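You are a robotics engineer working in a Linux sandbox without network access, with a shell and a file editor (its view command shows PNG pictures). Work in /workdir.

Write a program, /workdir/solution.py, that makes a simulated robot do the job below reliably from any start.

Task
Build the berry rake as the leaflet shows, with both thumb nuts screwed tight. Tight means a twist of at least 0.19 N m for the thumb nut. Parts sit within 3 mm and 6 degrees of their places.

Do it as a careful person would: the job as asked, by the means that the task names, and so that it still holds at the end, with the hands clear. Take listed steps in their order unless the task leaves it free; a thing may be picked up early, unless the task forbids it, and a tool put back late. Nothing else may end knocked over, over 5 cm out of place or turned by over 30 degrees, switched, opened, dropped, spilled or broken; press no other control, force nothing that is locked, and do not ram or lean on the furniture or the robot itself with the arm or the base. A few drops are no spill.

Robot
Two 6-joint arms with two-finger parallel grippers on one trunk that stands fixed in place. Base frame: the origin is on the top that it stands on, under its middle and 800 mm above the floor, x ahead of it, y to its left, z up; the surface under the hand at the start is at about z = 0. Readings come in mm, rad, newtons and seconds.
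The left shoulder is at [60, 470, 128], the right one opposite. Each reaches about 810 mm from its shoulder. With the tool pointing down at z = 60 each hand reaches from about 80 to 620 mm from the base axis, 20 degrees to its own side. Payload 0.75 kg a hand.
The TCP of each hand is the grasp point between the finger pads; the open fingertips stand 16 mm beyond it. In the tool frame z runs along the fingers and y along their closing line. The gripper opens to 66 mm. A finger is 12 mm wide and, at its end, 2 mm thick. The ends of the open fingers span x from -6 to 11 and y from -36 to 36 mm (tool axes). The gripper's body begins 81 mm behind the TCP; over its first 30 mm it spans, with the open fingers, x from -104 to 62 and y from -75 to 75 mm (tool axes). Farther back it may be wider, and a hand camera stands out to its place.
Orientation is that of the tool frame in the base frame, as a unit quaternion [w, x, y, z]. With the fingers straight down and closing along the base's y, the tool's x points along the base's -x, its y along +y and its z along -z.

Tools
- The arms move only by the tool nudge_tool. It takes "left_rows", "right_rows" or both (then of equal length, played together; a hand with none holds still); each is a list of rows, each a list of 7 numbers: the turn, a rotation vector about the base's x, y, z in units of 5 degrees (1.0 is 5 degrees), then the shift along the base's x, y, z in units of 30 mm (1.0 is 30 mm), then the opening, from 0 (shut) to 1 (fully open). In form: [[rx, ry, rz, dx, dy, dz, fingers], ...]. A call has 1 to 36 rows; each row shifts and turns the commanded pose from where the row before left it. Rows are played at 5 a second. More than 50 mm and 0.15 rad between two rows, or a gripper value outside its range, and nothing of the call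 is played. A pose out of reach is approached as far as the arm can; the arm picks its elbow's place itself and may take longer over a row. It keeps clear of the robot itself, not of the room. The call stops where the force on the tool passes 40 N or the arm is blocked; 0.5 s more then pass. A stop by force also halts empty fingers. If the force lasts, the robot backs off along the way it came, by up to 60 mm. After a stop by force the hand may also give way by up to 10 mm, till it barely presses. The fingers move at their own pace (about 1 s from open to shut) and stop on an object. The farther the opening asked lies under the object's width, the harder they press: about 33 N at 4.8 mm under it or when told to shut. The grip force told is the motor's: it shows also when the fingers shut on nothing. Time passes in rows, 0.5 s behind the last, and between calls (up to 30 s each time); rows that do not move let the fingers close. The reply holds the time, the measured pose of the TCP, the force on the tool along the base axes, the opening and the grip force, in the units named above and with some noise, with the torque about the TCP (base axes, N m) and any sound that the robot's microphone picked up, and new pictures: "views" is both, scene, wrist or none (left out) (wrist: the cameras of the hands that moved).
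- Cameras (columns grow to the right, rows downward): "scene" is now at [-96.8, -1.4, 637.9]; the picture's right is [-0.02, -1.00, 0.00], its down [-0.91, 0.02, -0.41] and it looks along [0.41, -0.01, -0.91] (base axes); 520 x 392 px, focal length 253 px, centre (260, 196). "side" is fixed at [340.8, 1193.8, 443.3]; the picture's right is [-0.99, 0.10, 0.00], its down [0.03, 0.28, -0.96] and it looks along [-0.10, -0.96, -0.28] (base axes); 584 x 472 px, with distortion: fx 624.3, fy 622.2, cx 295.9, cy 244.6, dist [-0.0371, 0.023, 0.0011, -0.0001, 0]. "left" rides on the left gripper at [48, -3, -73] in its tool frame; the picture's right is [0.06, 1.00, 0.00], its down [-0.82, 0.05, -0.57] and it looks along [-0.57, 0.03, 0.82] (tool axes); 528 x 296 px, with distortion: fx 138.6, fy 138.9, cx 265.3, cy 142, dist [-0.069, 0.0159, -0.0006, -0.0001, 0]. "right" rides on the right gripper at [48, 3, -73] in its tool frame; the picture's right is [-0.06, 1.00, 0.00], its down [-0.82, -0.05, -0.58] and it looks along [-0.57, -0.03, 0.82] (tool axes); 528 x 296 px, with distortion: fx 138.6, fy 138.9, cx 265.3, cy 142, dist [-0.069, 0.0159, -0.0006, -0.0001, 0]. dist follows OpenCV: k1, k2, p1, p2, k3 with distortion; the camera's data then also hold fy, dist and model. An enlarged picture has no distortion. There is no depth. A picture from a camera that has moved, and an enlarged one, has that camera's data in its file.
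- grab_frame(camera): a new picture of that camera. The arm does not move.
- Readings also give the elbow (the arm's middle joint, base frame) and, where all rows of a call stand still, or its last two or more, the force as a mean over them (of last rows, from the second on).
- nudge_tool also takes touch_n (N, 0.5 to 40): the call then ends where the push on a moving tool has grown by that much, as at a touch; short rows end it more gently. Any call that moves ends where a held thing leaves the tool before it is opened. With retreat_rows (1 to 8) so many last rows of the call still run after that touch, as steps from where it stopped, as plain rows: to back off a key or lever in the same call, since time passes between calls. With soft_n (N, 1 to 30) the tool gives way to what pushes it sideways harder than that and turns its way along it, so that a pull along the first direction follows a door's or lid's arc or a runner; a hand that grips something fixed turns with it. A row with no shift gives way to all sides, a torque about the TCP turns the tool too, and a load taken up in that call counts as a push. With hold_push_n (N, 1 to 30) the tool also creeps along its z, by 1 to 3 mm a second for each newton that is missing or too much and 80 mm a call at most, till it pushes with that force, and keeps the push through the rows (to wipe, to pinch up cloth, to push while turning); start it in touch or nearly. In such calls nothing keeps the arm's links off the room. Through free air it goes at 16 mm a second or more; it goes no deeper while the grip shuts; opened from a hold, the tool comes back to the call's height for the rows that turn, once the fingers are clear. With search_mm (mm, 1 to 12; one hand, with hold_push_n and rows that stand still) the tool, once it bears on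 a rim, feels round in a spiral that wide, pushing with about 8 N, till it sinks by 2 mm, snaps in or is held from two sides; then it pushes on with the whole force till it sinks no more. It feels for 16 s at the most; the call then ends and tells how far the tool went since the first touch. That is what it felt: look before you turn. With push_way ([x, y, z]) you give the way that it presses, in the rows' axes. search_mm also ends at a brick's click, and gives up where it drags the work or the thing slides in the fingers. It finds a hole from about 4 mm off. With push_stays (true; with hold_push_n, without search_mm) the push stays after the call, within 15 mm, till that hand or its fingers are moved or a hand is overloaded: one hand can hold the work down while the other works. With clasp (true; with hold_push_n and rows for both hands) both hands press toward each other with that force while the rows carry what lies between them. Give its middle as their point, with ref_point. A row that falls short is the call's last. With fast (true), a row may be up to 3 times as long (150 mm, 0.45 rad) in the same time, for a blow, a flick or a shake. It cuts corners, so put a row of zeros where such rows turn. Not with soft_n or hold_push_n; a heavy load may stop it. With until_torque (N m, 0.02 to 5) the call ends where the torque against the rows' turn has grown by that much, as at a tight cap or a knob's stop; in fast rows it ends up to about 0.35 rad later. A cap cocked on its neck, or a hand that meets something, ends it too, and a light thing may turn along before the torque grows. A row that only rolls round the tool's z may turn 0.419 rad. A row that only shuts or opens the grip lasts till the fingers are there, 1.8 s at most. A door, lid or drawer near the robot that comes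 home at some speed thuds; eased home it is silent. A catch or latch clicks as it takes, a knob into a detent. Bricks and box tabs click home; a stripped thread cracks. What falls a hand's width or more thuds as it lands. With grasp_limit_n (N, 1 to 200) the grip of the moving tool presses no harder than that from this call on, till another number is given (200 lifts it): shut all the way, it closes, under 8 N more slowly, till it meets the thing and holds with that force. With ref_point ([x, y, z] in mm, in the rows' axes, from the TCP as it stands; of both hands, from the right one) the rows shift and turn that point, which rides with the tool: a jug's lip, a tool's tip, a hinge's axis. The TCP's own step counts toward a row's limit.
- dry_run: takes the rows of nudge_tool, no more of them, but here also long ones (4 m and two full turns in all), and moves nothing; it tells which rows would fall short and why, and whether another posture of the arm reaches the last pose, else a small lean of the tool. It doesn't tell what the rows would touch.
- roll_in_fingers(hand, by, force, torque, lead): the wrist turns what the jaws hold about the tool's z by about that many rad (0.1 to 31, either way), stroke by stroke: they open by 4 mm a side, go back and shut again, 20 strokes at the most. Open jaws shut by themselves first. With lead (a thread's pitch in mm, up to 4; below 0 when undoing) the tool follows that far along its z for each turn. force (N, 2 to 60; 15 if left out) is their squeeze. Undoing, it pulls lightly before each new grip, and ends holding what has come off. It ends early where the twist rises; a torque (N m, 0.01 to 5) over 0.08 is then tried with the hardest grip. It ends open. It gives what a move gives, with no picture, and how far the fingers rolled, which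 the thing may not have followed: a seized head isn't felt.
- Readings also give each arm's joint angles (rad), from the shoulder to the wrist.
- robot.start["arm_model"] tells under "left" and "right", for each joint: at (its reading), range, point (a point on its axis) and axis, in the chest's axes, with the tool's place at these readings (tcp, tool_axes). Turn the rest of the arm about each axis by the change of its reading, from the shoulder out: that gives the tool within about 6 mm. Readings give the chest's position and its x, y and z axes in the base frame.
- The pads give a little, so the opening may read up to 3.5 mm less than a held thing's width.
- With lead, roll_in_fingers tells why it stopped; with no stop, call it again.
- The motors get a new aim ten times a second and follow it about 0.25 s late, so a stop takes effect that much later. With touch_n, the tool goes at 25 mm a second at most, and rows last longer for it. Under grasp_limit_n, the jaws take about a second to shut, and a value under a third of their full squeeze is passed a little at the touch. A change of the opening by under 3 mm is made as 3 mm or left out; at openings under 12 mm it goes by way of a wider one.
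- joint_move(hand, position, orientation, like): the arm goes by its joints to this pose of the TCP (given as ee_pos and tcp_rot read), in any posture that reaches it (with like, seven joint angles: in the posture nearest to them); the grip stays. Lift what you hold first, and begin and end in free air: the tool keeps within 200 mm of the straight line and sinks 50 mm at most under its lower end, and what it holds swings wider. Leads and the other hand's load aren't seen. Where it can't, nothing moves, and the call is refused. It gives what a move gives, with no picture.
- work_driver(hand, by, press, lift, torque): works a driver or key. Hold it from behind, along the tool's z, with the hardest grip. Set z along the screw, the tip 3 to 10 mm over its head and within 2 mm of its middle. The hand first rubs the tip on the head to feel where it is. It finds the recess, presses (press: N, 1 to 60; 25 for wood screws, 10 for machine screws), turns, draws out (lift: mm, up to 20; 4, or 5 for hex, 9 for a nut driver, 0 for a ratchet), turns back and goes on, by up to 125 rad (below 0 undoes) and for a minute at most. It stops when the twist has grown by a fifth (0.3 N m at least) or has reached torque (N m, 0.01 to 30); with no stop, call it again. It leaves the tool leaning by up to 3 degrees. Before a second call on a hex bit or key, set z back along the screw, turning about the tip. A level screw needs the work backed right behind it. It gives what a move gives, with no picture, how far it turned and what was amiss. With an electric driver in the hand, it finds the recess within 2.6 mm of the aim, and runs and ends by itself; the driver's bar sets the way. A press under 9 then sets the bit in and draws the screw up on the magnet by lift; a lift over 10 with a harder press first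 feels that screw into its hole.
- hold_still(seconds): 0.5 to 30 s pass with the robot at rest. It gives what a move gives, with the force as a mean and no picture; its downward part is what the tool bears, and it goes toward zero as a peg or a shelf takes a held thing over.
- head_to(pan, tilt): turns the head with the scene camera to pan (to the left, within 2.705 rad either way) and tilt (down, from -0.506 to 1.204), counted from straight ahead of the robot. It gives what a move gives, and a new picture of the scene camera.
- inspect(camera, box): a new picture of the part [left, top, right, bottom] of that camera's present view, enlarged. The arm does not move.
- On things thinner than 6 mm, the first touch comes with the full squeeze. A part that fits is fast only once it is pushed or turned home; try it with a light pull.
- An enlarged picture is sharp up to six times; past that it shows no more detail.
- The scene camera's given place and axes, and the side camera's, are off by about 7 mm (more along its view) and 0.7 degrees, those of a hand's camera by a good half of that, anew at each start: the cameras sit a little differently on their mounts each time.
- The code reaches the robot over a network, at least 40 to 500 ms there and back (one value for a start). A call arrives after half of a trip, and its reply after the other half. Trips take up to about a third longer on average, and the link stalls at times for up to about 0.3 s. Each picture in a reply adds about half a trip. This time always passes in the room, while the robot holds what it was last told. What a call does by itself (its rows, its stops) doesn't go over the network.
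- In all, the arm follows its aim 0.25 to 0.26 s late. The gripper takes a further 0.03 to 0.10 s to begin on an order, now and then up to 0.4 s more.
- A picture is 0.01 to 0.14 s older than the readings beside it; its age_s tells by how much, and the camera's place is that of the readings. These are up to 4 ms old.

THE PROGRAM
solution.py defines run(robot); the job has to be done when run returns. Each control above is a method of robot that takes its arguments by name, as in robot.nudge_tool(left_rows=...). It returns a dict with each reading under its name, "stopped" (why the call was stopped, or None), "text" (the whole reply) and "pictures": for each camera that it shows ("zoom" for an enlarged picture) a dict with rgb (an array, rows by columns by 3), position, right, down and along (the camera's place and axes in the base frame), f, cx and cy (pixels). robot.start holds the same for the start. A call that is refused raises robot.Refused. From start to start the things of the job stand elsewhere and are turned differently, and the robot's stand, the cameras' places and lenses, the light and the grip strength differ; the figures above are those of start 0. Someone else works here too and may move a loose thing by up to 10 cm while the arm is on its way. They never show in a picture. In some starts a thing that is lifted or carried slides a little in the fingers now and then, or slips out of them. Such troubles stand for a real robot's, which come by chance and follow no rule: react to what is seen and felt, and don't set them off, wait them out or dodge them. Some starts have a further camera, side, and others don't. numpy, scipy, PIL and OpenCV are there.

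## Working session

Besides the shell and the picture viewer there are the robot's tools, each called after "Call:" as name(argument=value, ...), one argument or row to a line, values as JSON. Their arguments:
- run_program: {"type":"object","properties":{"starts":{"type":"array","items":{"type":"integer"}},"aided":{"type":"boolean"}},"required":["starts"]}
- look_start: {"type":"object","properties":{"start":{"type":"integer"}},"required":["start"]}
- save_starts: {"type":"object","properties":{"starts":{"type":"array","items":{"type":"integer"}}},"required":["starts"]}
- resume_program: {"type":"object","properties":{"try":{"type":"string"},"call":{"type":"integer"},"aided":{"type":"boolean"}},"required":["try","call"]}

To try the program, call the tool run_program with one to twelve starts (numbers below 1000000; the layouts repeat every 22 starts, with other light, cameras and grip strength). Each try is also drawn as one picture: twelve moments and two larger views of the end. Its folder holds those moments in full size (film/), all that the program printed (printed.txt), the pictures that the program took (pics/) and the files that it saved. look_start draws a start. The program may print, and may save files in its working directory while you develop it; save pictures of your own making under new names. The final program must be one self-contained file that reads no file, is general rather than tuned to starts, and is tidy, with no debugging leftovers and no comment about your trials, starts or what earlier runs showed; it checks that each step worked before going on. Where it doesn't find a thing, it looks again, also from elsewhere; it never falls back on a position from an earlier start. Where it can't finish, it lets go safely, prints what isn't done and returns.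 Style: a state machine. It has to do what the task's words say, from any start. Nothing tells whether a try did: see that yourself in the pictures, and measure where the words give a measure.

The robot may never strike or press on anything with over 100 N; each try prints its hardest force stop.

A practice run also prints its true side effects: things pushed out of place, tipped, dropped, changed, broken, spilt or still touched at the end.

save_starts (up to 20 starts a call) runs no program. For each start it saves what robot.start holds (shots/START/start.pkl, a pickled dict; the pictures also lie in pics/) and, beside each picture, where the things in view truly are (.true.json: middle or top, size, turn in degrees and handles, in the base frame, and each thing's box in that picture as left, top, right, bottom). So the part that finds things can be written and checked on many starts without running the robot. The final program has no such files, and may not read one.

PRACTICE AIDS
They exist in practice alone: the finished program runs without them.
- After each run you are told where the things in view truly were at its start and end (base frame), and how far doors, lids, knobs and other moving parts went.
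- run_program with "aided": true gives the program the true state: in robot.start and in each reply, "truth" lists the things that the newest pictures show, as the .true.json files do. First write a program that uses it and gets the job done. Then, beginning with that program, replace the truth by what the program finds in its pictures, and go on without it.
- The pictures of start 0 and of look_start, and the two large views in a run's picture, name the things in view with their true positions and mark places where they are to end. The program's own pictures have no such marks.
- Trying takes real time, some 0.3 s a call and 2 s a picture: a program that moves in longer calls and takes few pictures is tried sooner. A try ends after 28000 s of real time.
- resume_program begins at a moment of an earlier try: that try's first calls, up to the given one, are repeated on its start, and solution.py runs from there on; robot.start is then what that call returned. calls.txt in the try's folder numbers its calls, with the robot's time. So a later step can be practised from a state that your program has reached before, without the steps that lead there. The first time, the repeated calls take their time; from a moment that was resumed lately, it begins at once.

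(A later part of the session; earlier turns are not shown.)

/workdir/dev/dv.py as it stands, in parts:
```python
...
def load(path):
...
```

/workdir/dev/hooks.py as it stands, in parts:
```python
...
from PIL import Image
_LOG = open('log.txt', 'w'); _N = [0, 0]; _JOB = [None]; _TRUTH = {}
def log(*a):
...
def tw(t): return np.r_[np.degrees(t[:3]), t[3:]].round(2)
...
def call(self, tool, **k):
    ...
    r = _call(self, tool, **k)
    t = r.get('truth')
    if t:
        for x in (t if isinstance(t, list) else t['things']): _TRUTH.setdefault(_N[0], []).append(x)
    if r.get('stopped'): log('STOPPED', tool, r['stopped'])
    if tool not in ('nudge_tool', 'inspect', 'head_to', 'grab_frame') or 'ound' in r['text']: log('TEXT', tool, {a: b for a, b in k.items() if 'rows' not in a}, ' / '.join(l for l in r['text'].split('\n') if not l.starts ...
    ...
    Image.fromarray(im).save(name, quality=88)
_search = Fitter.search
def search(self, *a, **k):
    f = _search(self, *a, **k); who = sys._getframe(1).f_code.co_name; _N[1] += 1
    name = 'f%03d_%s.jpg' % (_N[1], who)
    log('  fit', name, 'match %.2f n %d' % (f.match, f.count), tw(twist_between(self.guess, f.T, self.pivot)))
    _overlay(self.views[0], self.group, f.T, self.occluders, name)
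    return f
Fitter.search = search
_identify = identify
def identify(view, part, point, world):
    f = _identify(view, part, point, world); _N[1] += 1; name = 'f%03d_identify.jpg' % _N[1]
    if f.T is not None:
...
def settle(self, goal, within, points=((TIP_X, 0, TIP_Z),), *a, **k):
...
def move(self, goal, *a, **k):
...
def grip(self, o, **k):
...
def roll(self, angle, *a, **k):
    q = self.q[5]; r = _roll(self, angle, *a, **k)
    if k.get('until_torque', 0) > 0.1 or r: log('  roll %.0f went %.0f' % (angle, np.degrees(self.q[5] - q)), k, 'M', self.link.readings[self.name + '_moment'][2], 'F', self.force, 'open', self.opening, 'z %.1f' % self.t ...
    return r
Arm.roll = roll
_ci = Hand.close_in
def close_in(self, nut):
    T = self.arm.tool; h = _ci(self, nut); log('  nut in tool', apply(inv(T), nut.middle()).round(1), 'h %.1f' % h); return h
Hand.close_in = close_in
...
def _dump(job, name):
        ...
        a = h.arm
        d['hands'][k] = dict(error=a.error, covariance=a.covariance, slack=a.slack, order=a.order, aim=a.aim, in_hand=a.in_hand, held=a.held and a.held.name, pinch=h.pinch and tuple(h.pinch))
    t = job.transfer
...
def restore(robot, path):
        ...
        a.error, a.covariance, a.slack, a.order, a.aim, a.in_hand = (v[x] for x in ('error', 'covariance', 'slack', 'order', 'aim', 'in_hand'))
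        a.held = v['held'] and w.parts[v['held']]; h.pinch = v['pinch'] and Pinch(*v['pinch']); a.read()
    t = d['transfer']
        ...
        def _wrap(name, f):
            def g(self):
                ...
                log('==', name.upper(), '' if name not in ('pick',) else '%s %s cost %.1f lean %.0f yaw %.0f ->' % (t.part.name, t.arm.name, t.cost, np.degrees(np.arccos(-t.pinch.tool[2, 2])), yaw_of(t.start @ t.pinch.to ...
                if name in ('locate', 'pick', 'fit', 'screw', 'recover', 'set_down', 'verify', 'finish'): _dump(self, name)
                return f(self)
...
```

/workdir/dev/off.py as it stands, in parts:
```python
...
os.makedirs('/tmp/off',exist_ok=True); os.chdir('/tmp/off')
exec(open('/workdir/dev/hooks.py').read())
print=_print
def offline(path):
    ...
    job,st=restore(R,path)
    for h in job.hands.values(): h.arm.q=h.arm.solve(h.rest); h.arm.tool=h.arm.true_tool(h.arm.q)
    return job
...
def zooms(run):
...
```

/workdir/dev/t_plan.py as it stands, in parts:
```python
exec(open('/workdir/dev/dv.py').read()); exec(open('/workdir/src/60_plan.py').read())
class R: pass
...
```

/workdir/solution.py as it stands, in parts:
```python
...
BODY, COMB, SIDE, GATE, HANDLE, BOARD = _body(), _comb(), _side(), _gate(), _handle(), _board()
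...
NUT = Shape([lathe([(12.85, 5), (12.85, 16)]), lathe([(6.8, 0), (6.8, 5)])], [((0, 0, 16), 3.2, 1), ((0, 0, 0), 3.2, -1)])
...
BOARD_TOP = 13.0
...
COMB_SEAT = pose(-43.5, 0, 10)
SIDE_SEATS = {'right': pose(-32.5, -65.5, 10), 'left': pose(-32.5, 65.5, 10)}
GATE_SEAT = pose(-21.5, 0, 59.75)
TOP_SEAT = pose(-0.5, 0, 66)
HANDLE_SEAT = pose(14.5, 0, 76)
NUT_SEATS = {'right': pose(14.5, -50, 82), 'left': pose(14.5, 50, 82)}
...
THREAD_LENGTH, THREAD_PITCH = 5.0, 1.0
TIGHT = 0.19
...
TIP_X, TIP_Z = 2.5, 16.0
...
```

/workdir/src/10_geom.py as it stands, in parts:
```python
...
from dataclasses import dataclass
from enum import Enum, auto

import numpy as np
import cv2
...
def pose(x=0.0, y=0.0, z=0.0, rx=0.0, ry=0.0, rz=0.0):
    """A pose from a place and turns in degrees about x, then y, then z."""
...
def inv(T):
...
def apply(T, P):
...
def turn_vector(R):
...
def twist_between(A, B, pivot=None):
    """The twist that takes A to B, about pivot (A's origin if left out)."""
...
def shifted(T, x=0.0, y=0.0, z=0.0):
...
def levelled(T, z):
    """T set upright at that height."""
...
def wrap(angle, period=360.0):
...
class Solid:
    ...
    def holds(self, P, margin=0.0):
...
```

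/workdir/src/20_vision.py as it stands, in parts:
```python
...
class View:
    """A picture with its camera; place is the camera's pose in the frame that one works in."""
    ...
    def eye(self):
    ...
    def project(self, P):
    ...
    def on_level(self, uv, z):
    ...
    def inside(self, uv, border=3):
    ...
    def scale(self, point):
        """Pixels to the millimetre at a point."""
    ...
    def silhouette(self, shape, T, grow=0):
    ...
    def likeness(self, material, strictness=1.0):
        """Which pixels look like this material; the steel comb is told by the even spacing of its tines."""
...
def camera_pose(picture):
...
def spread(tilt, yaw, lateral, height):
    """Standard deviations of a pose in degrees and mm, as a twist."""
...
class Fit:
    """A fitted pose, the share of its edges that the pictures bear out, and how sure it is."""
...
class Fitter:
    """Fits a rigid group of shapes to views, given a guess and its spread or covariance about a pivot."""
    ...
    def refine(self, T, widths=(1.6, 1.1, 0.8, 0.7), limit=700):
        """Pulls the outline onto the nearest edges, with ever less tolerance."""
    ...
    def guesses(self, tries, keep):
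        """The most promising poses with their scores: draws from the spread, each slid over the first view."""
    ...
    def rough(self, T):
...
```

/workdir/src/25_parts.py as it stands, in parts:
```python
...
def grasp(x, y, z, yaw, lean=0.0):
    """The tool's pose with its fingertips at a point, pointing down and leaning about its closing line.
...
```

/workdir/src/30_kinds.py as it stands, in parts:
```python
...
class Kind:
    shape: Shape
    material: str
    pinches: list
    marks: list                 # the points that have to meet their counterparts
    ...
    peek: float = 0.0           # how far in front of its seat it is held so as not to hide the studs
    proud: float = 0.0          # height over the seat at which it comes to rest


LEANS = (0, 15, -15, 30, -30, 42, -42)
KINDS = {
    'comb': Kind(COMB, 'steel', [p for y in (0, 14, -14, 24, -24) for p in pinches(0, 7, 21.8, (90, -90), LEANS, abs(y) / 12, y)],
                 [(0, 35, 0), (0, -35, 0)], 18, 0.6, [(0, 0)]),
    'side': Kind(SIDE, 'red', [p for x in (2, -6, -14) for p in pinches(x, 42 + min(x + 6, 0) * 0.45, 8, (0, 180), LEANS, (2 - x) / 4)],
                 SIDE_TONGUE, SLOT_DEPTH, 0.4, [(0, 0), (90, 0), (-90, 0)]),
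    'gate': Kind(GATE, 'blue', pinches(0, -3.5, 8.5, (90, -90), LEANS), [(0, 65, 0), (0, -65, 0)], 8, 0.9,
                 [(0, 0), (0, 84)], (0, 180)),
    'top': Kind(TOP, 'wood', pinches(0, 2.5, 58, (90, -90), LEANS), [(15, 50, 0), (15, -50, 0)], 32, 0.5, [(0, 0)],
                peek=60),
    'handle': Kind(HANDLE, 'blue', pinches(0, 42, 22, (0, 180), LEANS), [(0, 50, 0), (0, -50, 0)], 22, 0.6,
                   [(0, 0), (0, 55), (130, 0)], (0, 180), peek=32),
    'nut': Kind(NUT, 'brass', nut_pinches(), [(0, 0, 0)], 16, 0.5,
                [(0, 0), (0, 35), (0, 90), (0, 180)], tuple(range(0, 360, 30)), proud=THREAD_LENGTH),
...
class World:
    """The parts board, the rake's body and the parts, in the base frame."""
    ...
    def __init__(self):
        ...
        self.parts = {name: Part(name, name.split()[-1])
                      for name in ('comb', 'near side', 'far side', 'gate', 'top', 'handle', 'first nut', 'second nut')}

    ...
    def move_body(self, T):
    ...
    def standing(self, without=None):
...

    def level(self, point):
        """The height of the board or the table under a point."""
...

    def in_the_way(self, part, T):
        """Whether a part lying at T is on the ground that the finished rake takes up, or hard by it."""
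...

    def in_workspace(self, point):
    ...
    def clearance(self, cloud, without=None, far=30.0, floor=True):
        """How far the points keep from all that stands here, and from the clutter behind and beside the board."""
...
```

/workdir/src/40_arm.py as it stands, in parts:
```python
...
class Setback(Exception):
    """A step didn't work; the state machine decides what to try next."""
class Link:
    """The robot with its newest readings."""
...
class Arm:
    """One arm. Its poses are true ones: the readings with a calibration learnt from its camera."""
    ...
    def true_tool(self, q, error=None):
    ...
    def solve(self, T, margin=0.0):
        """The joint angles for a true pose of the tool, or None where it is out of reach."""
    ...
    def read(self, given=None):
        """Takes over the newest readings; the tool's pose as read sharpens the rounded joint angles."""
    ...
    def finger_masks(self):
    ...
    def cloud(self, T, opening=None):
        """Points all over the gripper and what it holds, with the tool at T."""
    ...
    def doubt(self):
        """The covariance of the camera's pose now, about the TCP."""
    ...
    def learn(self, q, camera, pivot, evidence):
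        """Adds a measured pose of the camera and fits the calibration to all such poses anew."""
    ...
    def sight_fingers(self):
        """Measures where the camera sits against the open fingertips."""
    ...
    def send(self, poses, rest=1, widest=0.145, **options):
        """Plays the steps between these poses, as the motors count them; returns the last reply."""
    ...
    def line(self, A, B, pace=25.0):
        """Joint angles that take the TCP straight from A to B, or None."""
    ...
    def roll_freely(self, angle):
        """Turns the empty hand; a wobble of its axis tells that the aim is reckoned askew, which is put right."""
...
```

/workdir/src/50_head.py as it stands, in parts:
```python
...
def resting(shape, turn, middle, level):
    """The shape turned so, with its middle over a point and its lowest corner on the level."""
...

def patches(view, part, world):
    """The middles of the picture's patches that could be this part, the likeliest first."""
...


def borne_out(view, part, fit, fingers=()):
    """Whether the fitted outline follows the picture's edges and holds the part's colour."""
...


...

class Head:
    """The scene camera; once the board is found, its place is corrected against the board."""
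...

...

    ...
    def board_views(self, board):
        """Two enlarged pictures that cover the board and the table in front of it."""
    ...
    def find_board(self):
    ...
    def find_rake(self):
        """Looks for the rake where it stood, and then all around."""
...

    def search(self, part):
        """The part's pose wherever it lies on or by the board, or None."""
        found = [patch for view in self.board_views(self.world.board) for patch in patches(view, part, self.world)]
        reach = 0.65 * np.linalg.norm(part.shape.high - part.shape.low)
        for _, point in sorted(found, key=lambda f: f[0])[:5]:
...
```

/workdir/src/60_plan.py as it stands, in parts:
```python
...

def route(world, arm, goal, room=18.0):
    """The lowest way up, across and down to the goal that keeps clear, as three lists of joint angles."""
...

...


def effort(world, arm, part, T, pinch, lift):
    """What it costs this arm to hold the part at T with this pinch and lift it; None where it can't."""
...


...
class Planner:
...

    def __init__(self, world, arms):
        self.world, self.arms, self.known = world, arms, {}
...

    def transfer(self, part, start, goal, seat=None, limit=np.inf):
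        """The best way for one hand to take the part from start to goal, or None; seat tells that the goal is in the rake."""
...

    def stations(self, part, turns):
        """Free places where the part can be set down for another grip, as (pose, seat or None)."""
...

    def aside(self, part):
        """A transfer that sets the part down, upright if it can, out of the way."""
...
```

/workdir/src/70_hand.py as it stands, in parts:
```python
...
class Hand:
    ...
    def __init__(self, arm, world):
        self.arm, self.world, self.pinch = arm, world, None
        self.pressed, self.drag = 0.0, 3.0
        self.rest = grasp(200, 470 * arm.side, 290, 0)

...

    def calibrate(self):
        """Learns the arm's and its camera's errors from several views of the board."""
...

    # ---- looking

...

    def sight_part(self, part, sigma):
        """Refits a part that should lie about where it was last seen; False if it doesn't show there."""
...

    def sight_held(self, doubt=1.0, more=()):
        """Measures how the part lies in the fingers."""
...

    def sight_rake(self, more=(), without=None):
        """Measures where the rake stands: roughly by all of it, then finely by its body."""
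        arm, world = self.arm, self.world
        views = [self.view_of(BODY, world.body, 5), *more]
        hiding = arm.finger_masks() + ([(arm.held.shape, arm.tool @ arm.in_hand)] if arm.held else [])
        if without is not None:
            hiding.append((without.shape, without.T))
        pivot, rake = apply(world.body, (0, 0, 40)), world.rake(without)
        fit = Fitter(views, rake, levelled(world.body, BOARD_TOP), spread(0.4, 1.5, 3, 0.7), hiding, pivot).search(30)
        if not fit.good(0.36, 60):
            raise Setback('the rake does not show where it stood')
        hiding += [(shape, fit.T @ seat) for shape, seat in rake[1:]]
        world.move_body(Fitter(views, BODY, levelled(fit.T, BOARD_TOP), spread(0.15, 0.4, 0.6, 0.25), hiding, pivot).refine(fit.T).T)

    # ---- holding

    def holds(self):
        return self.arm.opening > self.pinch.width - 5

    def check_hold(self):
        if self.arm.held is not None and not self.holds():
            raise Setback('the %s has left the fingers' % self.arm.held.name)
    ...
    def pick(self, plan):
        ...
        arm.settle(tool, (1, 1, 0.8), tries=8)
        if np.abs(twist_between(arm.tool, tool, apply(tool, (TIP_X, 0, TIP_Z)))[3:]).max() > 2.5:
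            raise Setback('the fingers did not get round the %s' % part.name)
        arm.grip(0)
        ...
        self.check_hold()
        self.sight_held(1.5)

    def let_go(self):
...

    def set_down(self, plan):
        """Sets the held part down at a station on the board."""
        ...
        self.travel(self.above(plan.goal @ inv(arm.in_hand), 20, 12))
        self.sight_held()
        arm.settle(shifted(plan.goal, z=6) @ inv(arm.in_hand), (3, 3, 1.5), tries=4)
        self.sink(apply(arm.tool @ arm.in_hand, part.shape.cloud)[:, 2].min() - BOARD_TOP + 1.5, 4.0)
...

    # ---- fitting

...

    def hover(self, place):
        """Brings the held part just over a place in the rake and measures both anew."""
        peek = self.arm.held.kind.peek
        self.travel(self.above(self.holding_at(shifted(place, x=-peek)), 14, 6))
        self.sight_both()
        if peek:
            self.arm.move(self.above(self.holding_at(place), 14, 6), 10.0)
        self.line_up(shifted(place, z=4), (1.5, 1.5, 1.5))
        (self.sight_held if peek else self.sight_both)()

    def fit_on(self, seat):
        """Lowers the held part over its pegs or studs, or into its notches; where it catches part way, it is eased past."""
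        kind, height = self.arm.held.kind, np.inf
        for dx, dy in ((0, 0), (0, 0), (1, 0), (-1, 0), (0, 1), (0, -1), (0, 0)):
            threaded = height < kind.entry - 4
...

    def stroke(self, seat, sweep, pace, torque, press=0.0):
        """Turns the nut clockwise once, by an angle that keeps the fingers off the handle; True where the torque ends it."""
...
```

View /tmp/o.png

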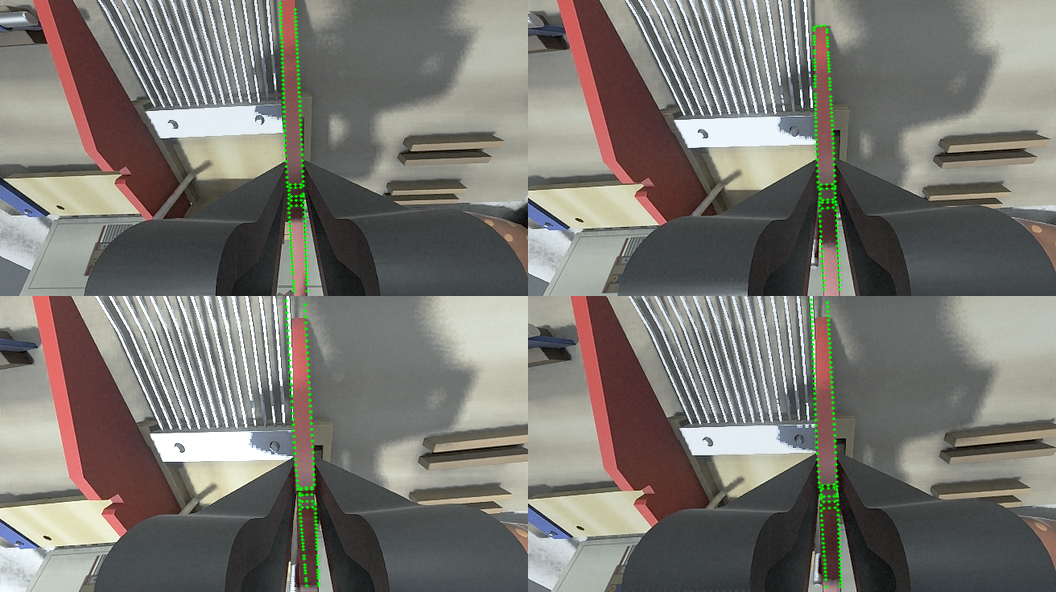

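```bash
cd /workdir && cp -r src /tmp/src_ctx3 && python3 - <<'E'
def sub(p, old, new, count=1):
    s=open(p).read(); assert old in s, (p, old[:60]); open(p,'w').write(s.replace(old,new,count))
def between(p, a, b, new):
    s=open(p).read(); i=s.index(a); j=s.index(b,i) if b else len(s); open(p,'w').write(s[:i]+new+s[j:])

# ---- world
between('src/30_kinds.py','    def level(self, point):','    def in_the_way','''    def on_board(self, point, margin=0.0):
        return bool(BOARD.solids[0].holds(apply(inv(self.board), [(point[0], point[1], 5)]), margin)[0])

    def levels(self, view, uv):
        """The heights at which a thing seen at this pixel may lie: on the board or the table, or on the rake."""
        found = [BOARD_TOP if self.on_board(view.on_level(uv, BOARD_TOP + 7), 4.0) else 0.0]
        tops = []
        for shape, seat in self.rake():
            T = self.body @ seat
            for solid in shape.rough:
                top = apply(T, solid.points)[:, 2].max()
                if solid.holds(apply(inv(T), [view.on_level(uv, top + 7) - (0, 0, 8)]), 2.0)[0]:
                    tops.append(top)
        return found + sorted(set(np.round(tops)))[-2:]

''')

# ---- finding
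between('src/50_head.py','def patches(','def borne_out','''def patches(view, part, world, fingers=()):
    """The middles of the picture's patches that could be this part, each with how odd it is for that."""
    mask, on_rake = view.likeness(part.kind.material), np.zeros((view.height, view.width), bool)
    alike = [(other.shape, other.T) for other in world.parts.values()
             if other is not part and other.T is not None and part.kind.material in other.kind.colours]
    for shape, T in alike + list(fingers) + ([(BODY, world.body)] if part.kind.material == 'wood' else []):
        mask &= ~view.silhouette(shape, T, 2)
    for shape, T in world.standing(part)[1:]:
        on_rake |= view.silhouette(shape, T, 2)
    usual = {'steel': 5000, 'red': 5000, 'blue': 2500, 'wood': 8000, 'brass': 550}[part.kind.material]
    found = []
    for region, unlikely in ((mask & ~on_rake, 0.0), (mask & on_rake, 1.0)):
        region = cv2.morphologyEx(np.uint8(region), cv2.MORPH_CLOSE, np.ones((5, 5)))
        _, _, stats, middles = cv2.connectedComponentsWithStats(region)
        for area, uv in zip(stats[1:, cv2.CC_STAT_AREA], middles[1:]):
            point = view.on_level(uv, BOARD_TOP + 7)
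            oddness = abs(np.log(area / view.scale(point) ** 2 / usual))
            if oddness < 1.9 and world.in_workspace(point):
                found.append((oddness + unlikely, point))
    return found


''')
between('src/50_head.py','def identify(','class Head','''def identify(view, part, point, world, fingers=()):
    """Fits a part that shows near the point in any of the ways that it can lie."""
    shape, others = part.shape, world.standing(part)[1:] + list(fingers)
    uv, size, chances = view.project(point), np.linalg.norm(shape.high - shape.low), []
    for level in world.levels(view, uv):
        for rx, ry in part.kind.rests:
            for yaw in range(0, 360 if shape is not NUT or ry % 180 else 1, 20 if shape is not NUT else 30):
                turn = pose(rx=rx, ry=ry, rz=yaw)
                middle = view.on_level(uv, apply(resting(shape, turn, point, level), shape.middle)[2])
                fitter = Fitter([view], shape, resting(shape, turn, middle, level), spread(9, 9, size / 10, 5), others, middle)
                chances += [(score, T, fitter) for score, T in fitter.guesses(10, 1)]
    fits = [(fitter.rough(T), fitter) for _, T, fitter in sorted(chances, key=lambda c: -c[0])[:20]]
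    fits = [(fit, fitter) for fit, fitter in fits if view.inside(view.project(apply(fit.T, shape.cloud))).mean() > 0.9]
    fits = [fitter.refine(fit.T) for fit, fitter in sorted(fits, key=lambda f: -f[0].merit)[:6]]
    return max(fits, key=lambda fit: fit.merit, default=Fit(None))


def search(world, part, views, close_up, fingers=()):
    """The part's pose if it shows in one of the views, or None; close_up takes a picture of given points."""
    found = [patch for view in views for patch in patches(view, part, world, fingers)]
    reach = 0.65 * np.linalg.norm(part.shape.high - part.shape.low)
    for _, point in sorted(found, key=lambda f: f[0])[:6]:
        view = close_up(point + reach * np.array([(1, 1, 0), (1, -1, 0), (-1, 1, 0), (-1, -1, 0)]))
        fit = identify(view, part, point, world, fingers)
        if borne_out(view, part, fit, fingers):
            return fit.T
    return None


''')
between('src/50_head.py','    def search(self, part):',None,'''    def search(self, part):
        """The part's pose wherever it lies on or by the board, or None."""
        return search(self.world, part, self.board_views(self.world.board), self.view)
''')
sub('src/30_kinds.py',"""    material: str
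    pinches""","""    colours: tuple              # its materials; it is sought by the first
    pinches""")
sub('src/30_kinds.py',"""    proud: float = 0.0          # height over the seat at which it comes to rest
""","""    proud: float = 0.0          # height over the seat at which it comes to rest

    @property
    def material(self):
        return self.colours[0]
""")
s=open('src/30_kinds.py').read()
for a,b in (("COMB, 'steel'","COMB, ('steel',)"),("SIDE, 'red'","SIDE, ('red',)"),("GATE, 'blue'","GATE, ('blue',)"),("TOP, 'wood'","TOP, ('wood',)"),("HANDLE, 'blue'","HANDLE, ('blue', 'red')"),("NUT, 'brass'","NUT, ('brass',)")):
    assert a in s; s=s.replace(a,b)
open('src/30_kinds.py','w').write(s)

# ---- planning
between('src/60_plan.py','def route(','def effort','''def route(world, arm, goal):
    """The lowest way up, across and down to the goal that keeps clear, as three lists of joint angles."""
    def clear(T):
        return world.clearance(arm.cloud(T), arm.held)

    room = 18.0 if arm.held is None else 24.0
    needs = (min(clear(arm.tool) - 2, room), room, min(clear(goal) - 2, room))
    best = (-np.inf, None)
    for extra in (0, 15, 30, 45, 60, 80, 105, 135, 170, 210, 260, 320):
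        height = min(arm.tool[2, 3], goal[2, 3]) + extra
        up, over = (within_reach(arm, shifted(T, z=max(0, height - T[2, 3]))) for T in (arm.tool, goal))
        legs = [None] if up is None or over is None else [arm.line(None, up), arm.line(up, over, 30), arm.line(over, goal)]
        if all(leg is not None for leg in legs):
            poses = [[arm.true_tool(q) for q in leg] for leg in legs]
            poses[1].append(up)
            spare = min(clear(T) - need for leg, need in zip(poses, needs) for T in leg)
            best = max(best, (spare, legs), key=lambda b: b[0])
            if spare >= 0:
                break
    if best[0] < 9 - room:
        raise Setback('no clear way')
    return best[1]


''')
between('src/60_plan.py','    def __init__(self, world, arms):','    def transfer(','''    def __init__(self, world, arms, failed=()):
        """failed lists the transfers that have gone wrong; grips like theirs count as dearer."""
        self.world, self.arms, self.known = world, arms, {}
        self.failed = [(plan.arm, plan.start @ plan.pinch.tool) for plan in failed]

    def distrust(self, arm, tool):
        twists = [twist_between(tried, tool) for other, tried in self.failed if other is arm]
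        return 3.0 * sum(np.linalg.norm(twist[:3]) < 0.2 and np.linalg.norm(twist[3:]) < 10 for twist in twists)

    def cheapest(self, arm, part, T, pinch, lift):
        """The least effort over the poses like T, with that pose; None if none serves."""
        key = (arm, part, T.tobytes(), id(pinch), lift)
        if key not in self.known:
            costs = [(effort(self.world, arm, part, like, pinch, lift), like) for like in alike(part, T)]
            costs = [(cost + self.distrust(arm, like @ pinch.tool), like) for cost, like in costs if cost is not None]
            self.known[key] = min(costs, key=lambda c: c[0], default=None)
        return self.known[key]

''')
between('src/60_plan.py','    def stations(','    def aside(','''    def free_places(self, part, turns):
        """Poses in which the part would lie on the board with room around it, the handiest first."""
        world = self.world
        spots = [apply(world.board, (x, y, 0)) for x in (-65, 0) for y in range(-280, 321, 40)]
        for spot in sorted(spots, key=lambda spot: np.hypot(spot[0] - 200, spot[1] + 40)):
            for turn in turns:
                T = resting(part.shape, world.board @ turn, spot, BOARD_TOP)
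                if (all(map(world.on_board, apply(T, part.shape.corners))) and not world.in_the_way(part, T)
                        and world.clearance(apply(T, part.shape.cloud), part, floor=False) > 20):
                    yield T

    def stations(self, part, turns):
        """Places where the part can be left for another grip, as (pose, seat or None); a side can only stand in a slot."""
        world = self.world
        if part.shape is SIDE:
            places = [(world.body @ seat, seat) for seat in SIDE_SEATS.values()]
            sides = [p for p in world.parts.values() if p.shape is SIDE and p.T is not None]
            return [(T, seat) for T, seat in places if all(np.linalg.norm(p.T[:3, 3] - T[:3, 3]) > 20 for p in sides)]
        return [] if part.shape is GATE else [(T, None) for T in islice(self.free_places(part, turns), 8)]

    def way_down(self, arm, pinch):
        """The free place on the board that suits the part in this arm's hand best, held with that pinch; or None."""
        part = arm.held
        turns = [pose(rz=yaw) for yaw in range(0, 360, 45)]
        costs = [(effort(self.world, arm, part, T, pinch, 30), T) for T in islice(self.free_places(part, turns), 80)]
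        return min((c for c in costs if c[0] is not None), key=lambda c: c[0], default=(None, None))[1]

''')
sub('src/10_geom.py','from enum import Enum, auto\n','from enum import Enum, auto\nfrom itertools import islice\n')

# ---- hand
H='src/70_hand.py'
between(H,'    def calibrate(self):','    # ---- looking','''    def go_and_look(self, tool):
        """Goes to about this pose, higher if something stands there, and takes a wide picture; None if it can't."""
        arm = self.arm
        for up in (0, 35, 70):
            goal = within_reach(arm, shifted(tool, z=up))
            if goal is not None and self.world.clearance(arm.cloud(goal)) > 25:
                self.travel(goal)
                arm.send([], rest=1)
                return arm.view()
        return None

    def calibrate(self):
        """Learns the arm's and its camera's errors from several views of the board."""
        arm, world = self.arm, self.world
        group = [(shape, T) for shape, T in world.standing() if shape not in (COMB, NUT)]
        fingers_seen, good = arm.sight_fingers(), 0
        for look in self.LOOKS[arm.name]:
            view = self.go_and_look(world.board @ grasp(*look))
            if view is None:
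                continue
            pivot = arm.tool[:3, 3]
            fit = Fitter([view], group, np.eye(4), arm.doubt(), arm.finger_masks(), pivot).search(100 if good < 2 else 20)
            if fit.good(0.42, 120):
                arm.learn(arm.q, inv(fit.T) @ view.place, pivot, fit.evidence)
                good += 1
            fingers_seen = fingers_seen or arm.sight_fingers()
        self.calibrated = good >= 3 and fingers_seen
        if not self.calibrated:
            raise Setback('the %s arm could not be calibrated' % arm.name)

''')
sub(H,"        self.pressed, self.drag = 0.0, 3.0\n","        self.calibrated, self.pressed, self.drag = False, 0.0, 3.0\n")
sub(H,'    def sight_part(self, part, sigma):','''    def scout(self, part, places):
        """Looks for a part from over these places in turn, given as x, y and the tool's yaw; returns its pose or None."""
        arm = self.arm
        for x, y, yaw in places:
            view = self.go_and_look(grasp(x, y, 120, yaw))
            T = view and search(self.world, part, [view], lambda points: arm.view(self.ahead(points)), arm.finger_masks())
            if T is not None:
                return T
        return None

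    def sight_part(self, part, sigma):''')
between(H,'    def sight_held(','    def sight_rake(','''    def sight_held(self, more=()):
        """Measures how the part lies in the fingers: about as it did, or else slid or turned between the pads."""
        arm, part = self.arm, self.arm.held
        views = [self.view_of(part.shape, arm.tool @ arm.in_hand, 9), *more]
        sway = 2.0 if part.shape in (GATE, HANDLE, NUT) else 0.5
        pivot = apply(arm.tool, (TIP_X, 0, TIP_Z - 4))
        hiding = arm.finger_masks() + [(shape, self.world.body @ seat) for shape, seat in self.world.rake(part)]

        def fitted(guess, turn, slide, tries, keep):
            sigma = np.r_[np.radians([sway, turn, 1.0]), slide, 0.5, slide]
            return Fitter(views, part.shape, guess, sigma, hiding, pivot, arm.tool).search(tries, keep)

        fit = fitted(arm.tool @ arm.in_hand, 3.0, 2.0, 40, 6)
        for _ in range(2):
            slid = fitted(fit.T, 13.0, 5.0, 200, 10)
            if slid.match < fit.match + 0.04:
                break
            fit = fitted(slid.T, 3.0, 2.0, 20, 3)
        if not borne_out(views[0], part, fit, self.arm.finger_masks()):
            raise Setback('the %s does not show in the fingers' % part.name)
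        arm.in_hand = inv(arm.tool) @ fit.T

''')
between(H,'    def sight_rake(','    # ---- holding','''    def sight_rake(self, more=(), without=None):
        """Measures where the rake stands: roughly by all of it, then finely by its body."""
        arm, world = self.arm, self.world
        views = [self.view_of(BODY, world.body, 5), *more]
        hiding = arm.finger_masks() + ([(arm.held.shape, arm.tool @ arm.in_hand)] if arm.held else [])
        if without is not None:
            hiding.append((without.shape, without.T))
        pivot, rake = apply(world.body, (0, 0, 40)), world.rake(without)

        def fitted(guess, yaw, lateral, tries):
            return Fitter(views, rake, levelled(guess, BOARD_TOP), spread(0.4, yaw, lateral, 0.7), hiding, pivot).search(tries)

        fit = fitted(world.body, 1.5, 3, 30)
        if not fit.good(0.5, 60):
            fit = max(fit, fitted(fitted(world.body, 5, 9, 150).T, 1.5, 3, 10), key=lambda f: f.match)
        if not fit.good(0.38, 60):
            raise Setback('the rake does not show where it stood')
        hiding += [(shape, fit.T @ seat) for shape, seat in rake[1:]]
        world.move_body(Fitter(views, BODY, levelled(fit.T, BOARD_TOP), spread(0.15, 0.4, 0.6, 0.25), hiding, pivot).refine(fit.T).T)

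''')
sub(H,'''    def check_hold(self):''','''    def present_pinch(self):
        return self.pinch._replace(tool=inv(self.arm.in_hand))

    def can_set(self, T, lift):
        """Whether the held part, as it now lies in the fingers, can be lowered to T from that height."""
        return effort(self.world, self.arm, self.arm.held, T, self.present_pinch(), lift) is not None

    def check_hold(self):''')
sub(H,'''        if np.abs(twist_between(arm.tool, tool, apply(tool, (TIP_X, 0, TIP_Z)))[3:]).max() > 2.5:
''','''        if arm.tool[2, 3] > tool[2, 3] + 1.5:
            self.sink(arm.tool[2, 3] - tool[2, 3], 4.0)
            self.ease()
        if np.abs(twist_between(arm.tool, tool, apply(tool, (TIP_X, 0, TIP_Z)))[3:]).max() > 3.0:
''')
sub(H,"        self.sight_held(1.5)\n","        self.sight_held()\n")
between(H,'    def set_down(','    # ---- fitting','''    def lowest(self, tool):
        """How far the held part's lowest corner is over the board with the tool at this pose."""
        return apply(tool @ self.arm.in_hand, self.arm.held.shape.cloud)[:, 2].min() - BOARD_TOP

    def set_down(self, place):
        """Sets the held part down at a free place on the board."""
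        arm = self.arm
        self.travel(self.above(place @ inv(arm.in_hand), 25, 12))
        self.sight_held()
        arm.settle(shifted(place, z=6) @ inv(arm.in_hand), (3, 3, 1.5), tries=4)
        self.sink(self.lowest(arm.tool) + 1.5, 4.0)
        self.ease()
        self.let_go()

    def square_up(self, place):
        """Presses the held part's lower edge on the board, so that it turns back between the pads."""
        tool = place @ self.pinch.tool
        self.travel(self.above(tool, 12 - self.lowest(tool), 5 - self.lowest(tool)))
        self.sink(self.arm.tool[2, 3] - tool[2, 3] + 3, 14.0)
        self.ease()
        self.arm.move(self.above(self.arm.tool, 25, 10), 5.0)
        self.sight_held()

''')
between(H,'    def hover(self, place):','    def fit_on','''    def hover(self, place):
        """Brings the held part just over a place in the rake and measures both anew."""
        part = self.arm.held
        peek = part.kind.peek
        self.travel(self.above(self.holding_at(shifted(place, x=-peek)), 14 if peek else 26, 6))
        self.sight_both()
        if not self.can_set(self.world.body @ place, 6):
            raise Setback('the %s cannot be put in as it lies in the fingers' % part.name)
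        if peek or self.arm.tool[2, 2] * self.holding_at(place)[2, 2] < 1 and not self.aligned(place):
            self.arm.move(self.above(self.holding_at(place), 14, 6), 10.0)
        self.line_up(shifted(place, z=4), (1.5, 1.5, 1.5))
        (self.sight_held if peek else self.sight_both)()

''')
sub(H,"        if peek or self.arm.tool[2, 2] * self.holding_at(place)[2, 2] < 1 and not self.aligned(place):\n            self.arm.move(self.above(self.holding_at(place), 14, 6), 10.0)\n","        self.arm.move(self.above(self.holding_at(place), 14, 6), 10.0)\n")
between(H,'    def stroke(',None,'''    def stroke(self, seat, start, sweep, pace, torque, press=0.0):
        """Turns the nut clockwise once, from start on, in degrees off the stroke's middle; True where the torque ends it."""
        arm = self.arm
        arm.roll_freely(np.degrees(turn_vector(inv(arm.tool) @ self.nut_grip(seat, 0))[2]) + start)
        if abs(arm.grip(0) - self.ON_NUT) > 1.6:
            raise Setback('the fingers shut to %.1f mm on the nut' % arm.opening)
        if press:
            self.sink(4, press, 1.5)
        stopped = arm.roll(sweep, pace, until_torque=torque)
        if stopped:
            self.pressed = 0.0
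        self.ease()
        arm.grip(self.ROUND_NUT)
        if stopped and 'torque' not in stopped:
            raise Setback('the wrist was stopped: %s' % stopped)
        return bool(stopped)

    def go_over_nut(self, nut):
        self.arm.order = self.ROUND_NUT
        self.travel(self.above(self.nut_grip(nut.seat, THREAD_LENGTH), 30, 18))

    def run_down(self, nut):
        """Screws the nut down till it bears, looking after each turn; the loose rake doesn't yet turn with it."""
        for _ in range(int(THREAD_LENGTH / THREAD_PITCH) + 5):
            low = self.close_in(nut) < 1.5 * THREAD_PITCH
            if any(self.stroke(nut.seat, -30, 60, 7.6 if low else 15.1, 0.08 if low else 0.12) for _ in range(6)) and low:
                return
        raise Setback('the %s does not come to bear' % nut.name)

    def tighten(self, nut, stops):
        """Presses the rake onto the board and turns the nut till the full torque has ended so many strokes.

        The pads slip on the corners of the nut's rim, so the strokes are short and start at differing angles.
        """
        for count in range(16):
            self.close_in(nut)
            stops -= self.stroke(nut.seat, -25 + 10 * (count % 3), 30, 3.0, TIGHT + 0.02, 6.0)
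            if not stops:
                return
        raise Setback('the %s does not come tight' % nut.name)
''')
E
cat > src/80_job.py <<'E'


# ---------------------------------------------------------------- the job

Step = namedtuple('Step', 'name parts seat')
SIDES, NUTS = ('near side', 'far side'), ('first nut', 'second nut')
STEPS = (Step('comb', ('comb',), COMB_SEAT),
         Step('right side', SIDES, SIDE_SEATS['right']), Step('left side', SIDES, SIDE_SEATS['left']),
         Step('gate', ('gate',), GATE_SEAT), Step('top board', ('top',), TOP_SEAT), Step('handle', ('handle',), HANDLE_SEAT),
         Step('right nut', NUTS, NUT_SEATS['right']), Step('left nut', NUTS, NUT_SEATS['left']))


class State(Enum):
    SURVEY = auto()
    CALIBRATE = auto()
    CHOOSE = auto()
    LOCATE = auto()
    SCOUT = auto()
    PLAN = auto()
    PICK = auto()
    SET_DOWN = auto()
    FIT = auto()
    VERIFY = auto()
    SCREW = auto()
    RETIGHTEN = auto()
    RECOVER = auto()
    REGRIP = auto()
    GIVE_UP = auto()
    FINISH = auto()
    END = auto()


class Job:
    """The state machine; each state is the method of its name and returns the next state."""
    PATIENCE = 8
    # Places to look down from, in the board's frame: x, y and the tool's yaw.
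    LOOKOUTS = {'right': ((-110, -20, 0), (30, -130, 90), (30, 130, -90), (-110, -260, 0), (40, -260, 0), (110, 0, 180)),
                'left': ((-110, 180, 0), (40, 200, 0), (-110, 400, 0), (40, 400, 0))}

    def __init__(self, robot):
        self.link, self.world = Link(robot), World()
        self.head = Head(self.link, self.world)
        self.hands = {name: Hand(Arm(self.link, name), self.world) for name in ('right', 'left')}
        self.number = self.transfer = None
        self.setbacks, self.failed, self.scouted = 0, [], False

    def run(self, state=State.SURVEY):
        while state is not State.END:
            try:
                state = getattr(self, state.name.lower())()
            except (Setback, self.link.robot.Refused) as trouble:
                print('%s: %s' % (state.name.lower(), trouble))
                self.setbacks += 1
                if state in (State.PICK, State.SET_DOWN, State.FIT, State.VERIFY):
                    self.failed.append(self.transfer)
                state = State.RECOVER if self.setbacks <= self.PATIENCE else State.GIVE_UP

    # ---- what is known

    @property
    def step(self):
        return STEPS[self.number]

    @property
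    def hand(self):
        return self.hands[self.transfer.arm.name]

    def planner(self):
        return Planner(self.world, [hand.arm for hand in self.hands.values()], self.failed)

    def fitted(self, step):
        """The part that sits at this step's seat, if any."""
        for name in step.parts:
            part = self.world.parts[name]
            if part.seat is not None and np.allclose(part.seat[:3, 3], step.seat[:3, 3], atol=1):
                return part
        return None

    def done(self, step):
        part = self.fitted(step)
        return part is not None and (part.tight or part.shape is not NUT)

    def candidates(self):
        """The parts that may serve for the present step."""
        taken = [self.fitted(step) for step in STEPS[:self.number]]
        return [self.world.parts[name] for name in self.step.parts if self.world.parts[name] not in taken]

    def park(self, but=None):
        for hand in self.hands.values():
            if hand is not but:
                hand.park()

    def hand_at(self, nut):
        """Brings the nearest hand that reaches a nut on its stud over it."""
        able = [hand for hand in self.hands.values() if hand.nut_grip(nut.seat, THREAD_LENGTH) is not None]
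        if not able:
            raise Setback('no hand reaches the %s' % nut.name)
        hand = min(able, key=lambda hand: np.linalg.norm(hand.arm.tool[:3, 3] - nut.middle()))
        self.park(but=hand)
        hand.go_over_nut(nut)
        return hand

    # ---- the states

    def survey(self):
        self.park()
        self.head.find_board()
        for name in ('comb',) + NUTS:
            self.world.parts[name].T = self.head.search(self.world.parts[name])
        return State.CALIBRATE

    def calibrate(self):
        for hand in reversed(self.hands.values()):
            if not hand.calibrated:
                hand.calibrate()
                hand.park()
        return State.CHOOSE

    def choose(self):
        number = next((n for n, step in enumerate(STEPS) if not self.done(step)), len(STEPS))
        if number != self.number:
            self.number, self.setbacks, self.failed = number, 0, []
        if number == len(STEPS):
            return State.RETIGHTEN
        return State.LOCATE if self.fitted(self.step) is None else State.SCREW

    def locate(self):
        """Makes sure of where the parts for this step lie, and of the loose ones that could be in their way."""
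        self.park()
        self.scouted = False
        wanted = self.candidates()
        loose = [self.world.parts[name] for name in NUTS if self.number < 3]
        missing = []
        for part in wanted + loose:
            if part.seat is None and (part.T is None or self.head.confirm(part, part.T, spread(2, 2, 2, 2)) is None):
                part.T = None
                missing.append(part)
        for part in missing:
            part.T = self.head.search(part)
        return State.SCOUT if all(part.T is None for part in wanted) or self.setbacks in (3, 5, 7) else State.PLAN

    def scout(self):
        """Looks for the parts with a hand's camera: where the head saw them, and then all over the board."""
        self.scouted = True
        for part in self.candidates():
            if part.seat is None:
                part.T = next((T for T in self.sightings(part) if T is not None), part.T)
        if all(part.T is None for part in self.candidates()):
            raise Setback('no %s is to be seen' % self.step.name)
        return State.PLAN

    def sightings(self, part):
        """What each hand in turn sees of the part."""
        rounds = [(self.hands[name], [(*apply(self.world.board, (x, y, 0))[:2], yaw) for x, y, yaw in places])
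                  for name, places in self.LOOKOUTS.items()]
        if part.T is not None:
            x, y, _ = part.middle()
            hand = self.hands['left' if y > 0 else 'right']
            rounds.insert(0, (hand, [(x, y, yaw * -hand.arm.side) for yaw in (0, 90, -60)]))
        for hand, places in rounds:
            self.park(but=hand)
            yield hand.scout(part, places)

    def plan(self):
        world, planner = self.world, self.planner()
        wanted = [part for part in self.candidates() if part.T is not None]
        blocking = [part for part in world.parts.values() if self.number < 3
                    and part.loose() and part.shape is NUT and world.in_the_way(part, part.T)]
        self.transfer = blocking and planner.aside(blocking[0]) or planner.step(wanted, self.step.seat)
        if self.transfer is not None:
            return State.PICK
        if self.scouted:
            raise Setback('no grip serves for the %s' % self.step.name)
        return State.SCOUT

    def pick(self):
        self.park(but=self.hand)
        if not self.hand.approach(self.transfer):
            return State.PLAN
        self.hand.pick(self.transfer)
        return State.SET_DOWN if self.transfer.seat is None else State.FIT

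    def set_down(self):
        self.hand.set_down(self.transfer.goal)
        return State.CHOOSE

    def fit(self):
        (self.hand.slot_in if self.transfer.part.shape is SIDE else self.hand.fit_on)(self.transfer.seat)
        self.hand.let_go()
        return State.VERIFY

    def verify(self):
        part, seat = self.transfer.part, self.transfer.seat
        off = self.hand.check_seated(part, shifted(seat, z=part.kind.proud))
        distance, turn = np.linalg.norm(off[3:]), np.degrees(np.linalg.norm(off[:3]))
        print('the %s sits %.1f mm and %.1f degrees off its place' % (part.name, distance, turn))
        if distance > 2.5 or turn > (8 if part.shape is NUT else 4):
            raise Setback('the %s is not home' % part.name)
        part.seat = seat
        return State.CHOOSE

    def screw(self):
        nut = self.fitted(self.step)
        hand = self.hand_at(nut)
        hand.run_down(nut)
        hand.tighten(nut, 2)
        hand.let_go()
        off = hand.check_seated(nut, nut.seat)
        print('the %s is tight, %.1f mm over its place' % (self.step.name, off[5]))
        if off[5] > 1.5:
            raise Setback('the %s has stuck short of the handle' % self.step.name)
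        nut.tight = True
        return State.CHOOSE

    def retighten(self):
        """Tries the first nut again, now that the second one presses on the handle too."""
        nut = self.fitted(STEPS[-2])
        hand = self.hand_at(nut)
        hand.tighten(nut, 1)
        hand.let_go()
        return State.FINISH

    def recover(self):
        """Gets the hands clear, finds the rake again and goes on with what is still held."""
        if self.number is None:
            return State.SURVEY
        for hand in self.hands.values():
            if not hand.parked():
                hand.draw_back()
        self.park()
        self.head.find_rake()
        if self.transfer is None or self.hand.arm.held is None:
            return State.CHOOSE
        self.hand.sight_held()
        if sum(plan is self.transfer for plan in self.failed) % 2 == 0 or not self.hand.can_set(self.transfer.goal, 20):
            return State.REGRIP
        return State.SET_DOWN if self.transfer.seat is None else State.FIT

    def regrip(self):
        """Puts down a part that lies badly in the fingers; one that can't stand by itself is set right on the board."""
        hand = self.hand
        stands = hand.arm.held.shape not in (SIDE, GATE)
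        place = self.planner().way_down(hand.arm, hand.present_pinch() if stands else hand.pinch)
        if place is None:
            raise Setback('no place serves to put the %s down' % hand.arm.held.name)
        if stands:
            hand.set_down(place)
            return State.CHOOSE
        hand.square_up(place)
        return State.FIT

    def give_up(self):
        """Lays down what is held and gets the hands clear, as far as that can be done."""
        for hand in self.hands.values():
            for action in (hand.draw_back, lambda: self.lay_down(hand), hand.park):
                try:
                    if hand.calibrated and (hand.arm.held is not None or not hand.parked()):
                        action()
                except (Setback, self.link.robot.Refused) as trouble:
                    print('give_up: %s' % trouble)
        print('not done: ' + (', '.join(step.name for step in STEPS if not self.done(step)) or 'the last check'))
        return State.END

    def lay_down(self, hand):
        if hand.arm.held is not None:
            place = self.planner().way_down(hand.arm, hand.present_pinch())
            if place is not None:
                hand.travel(hand.above(place @ inv(hand.arm.in_hand), 25, 12))
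            hand.sink(hand.lowest(hand.arm.tool) + BOARD_TOP, 4.0)
            hand.ease()
            hand.let_go()

    def finish(self):
        self.park()
        print('the rake is built and both nuts are tight')
        return State.END


def run(robot):
    Job(robot).run()
E
python3 - <<'E'
p='/workdir/dev/hooks.py'; s=open(p).read()
s=s.replace("def identify(view, part, point, world):\n    f = _identify(view, part, point, world)","def identify(view, part, point, world, fingers=()):\n    f = _identify(view, part, point, world, fingers)")
s=s.replace("_search = Fitter.search\ndef search(self, *a, **k):\n    f = _search(self, *a, **k); who = sys._getframe(1).f_code.co_name; _N[1] += 1\n",
"_search = Fitter.search\ndef _fsearch(self, *a, **k):\n    f = _search(self, *a, **k); who = sys._getframe(1).f_code.co_name\n    if who == 'fitted':\n        who = sys._getframe(2).f_code.co_name\n        if a[0] in (200, 150):\n            if f.match > _LAST[0] + 0.02: log('  wide', who, '%.2f' % f.match, tw(twist_between(self.guess, f.T, self.pivot)))\n            return f\n    _LAST[0] = f.match; _N[1] += 1\n")
s=s.replace("Fitter.search = search","Fitter.search = _fsearch").replace("_LOG = open","_LAST = [0]; _LOG = open")
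s=s.replace("""    t = r.get('truth')
    if t:
        for x in (t if isinstance(t, list) else t['things']): _TRUTH.setdefault(_N[0], []).append(x)
""","""    t = r.get('truth')
    if t:
        _TRUTH['now'] = t if isinstance(t, list) else t['things']
""")
s=s.replace("log('  nut in tool', apply(inv(T), nut.middle()).round(1), 'h %.1f' % h); return h","log('  nut in tool', apply(inv(T), nut.middle()).round(1), 'h %.1f' % h, _nuts()); return h")
s=s.replace("_ci = Hand.close_in","""def _nuts():
    t = _TRUTH.get('now', []); b = [x for x in t if x['name'] == 'rake body']
    return b and [int(wrap(x['yaw'] - b[0]['yaw'])) for x in sorted(t, key=lambda x: x['centre'][1]) if x['name'] == 'thumb nut' and x['centre'][2] > 90]
_cs = Hand.check_seated
def check_seated(self, part, seat):
    r = _cs(self, part, seat)
    if sys._getframe(1).f_code.co_name != 'close_in': log('  off', part.name, tw(np.kron(np.eye(2), self.world.body[:3, :3].T) @ r), _nuts())
    return r
Hand.check_seated = check_seated
_sh = Hand.sight_held
def sight_held(self, *a, **k):
    before = self.arm.in_hand; _sh(self, *a, **k); t = tw(twist_between(before, self.arm.in_hand, np.array([TIP_X, 0, TIP_Z - 4])))
    if np.abs(t[:3]).max() > 4 or np.abs(t[3:]).max() > 2.5: log('PRINT slid', self.arm.held.name, t.round(0))
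Hand.sight_held = sight_held
_ci = Hand.close_in""")
s=s.replace("if k.get('until_torque', 0) > 0.1 or r:","if k.get('until_torque', 0) > 0.15 or r:")
s=s.replace("pinch=h.pinch and tuple(h.pinch))","pinch=h.pinch and tuple(h.pinch), q=a.q)")
s=s.replace("a.held = v['held'] and","h.calibrated = True; a.held = v['held'] and")
s=s.replace("'verify', 'finish'): _dump","'verify', 'finish', 'retighten', 'regrip'): _dump")
open(p,'w').write(s)
p='/workdir/dev/off.py'; s=open(p).read()
s=s.replace("    for h in job.hands.values(): h.arm.q=h.arm.solve(h.rest);","    for k,h in job.hands.items(): h.arm.q=pickle.load(open(path,'rb'))['hands'][k].get('q',h.arm.solve(h.rest));")
open(p,'w').write(s)
E
./build.sh dev/hooks.py; cat > /tmp/t.py <<'E'
exec(open('/workdir/dev/off.py').read())
job=offline('/workdir/runs/021_start27/state_405.pkl'); w=job.world; t=job.transfer; arm=t.arm
t0=time.time(); legs=route(w,arm,shifted(t.start@t.pinch.tool,z=45)); print([(len(l),arm.true_tool(l[-1])[:3,3].round()) for l in legs],time.time()-t0)
arm.q=legs[-1][-1]; arm.tool=arm.true_tool(arm.q)
t0=time.time(); legs=route(w,arm,job.hands['right'].rest); print([(len(l),arm.true_tool(l[-1])[:3,3].round()) for l in legs],time.time()-t0)
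job=offline('/workdir/runs/021_start28/state_79.pkl'); w=job.world; Z=zooms('021_start28'); print(sorted(Z)[:12])
V=lambda z: (lambda p: View(p, camera_pose(p)@job.head.correction))(load(z))
part=w.parts['first nut']; part.T=None
ps=sorted(patches(V(Z[11]),part,w),key=lambda p:p[0]); print(ps)
f=identify(V(Z[13]),part,ps[0][1],w); print(f.match,f.T[:3,3])
job=offline('/workdir/runs/021_start21/state_193.pkl'); hand=job.hand
t0=time.time(); print(job.planner().way_down(hand.arm,hand.pinch), time.time()-t0)
E
python3 /tmp/t.py
```

```text
[(1, array([ 203., -470.,  306.])), (21, array([120.,  76.,  69.])), (1, array([120.,  76.,  69.]))] 0.07509016990661621
[(1, array([120.,  76.,  69.])), (21, array([ 203., -470.,  306.])), (1, array([ 203., -470.,  306.]))] 0.0739891529083252
[6, 7, 8, 9, 10, 11, 12, 13, 14, 15, 16, 17]
[(np.float64(0.04230094594733523), array([270.06, 291.36,  20.  ]))]
0.7309688835362875 [268.94 290.97  11.37]
[[   1.      0.01    0.    302.71]
 [  -0.01    1.      0.   -136.85]
 [   0.      0.      1.     13.  ]
 [   0.      0.      0.      1.  ]] 0.05819296836853027
```

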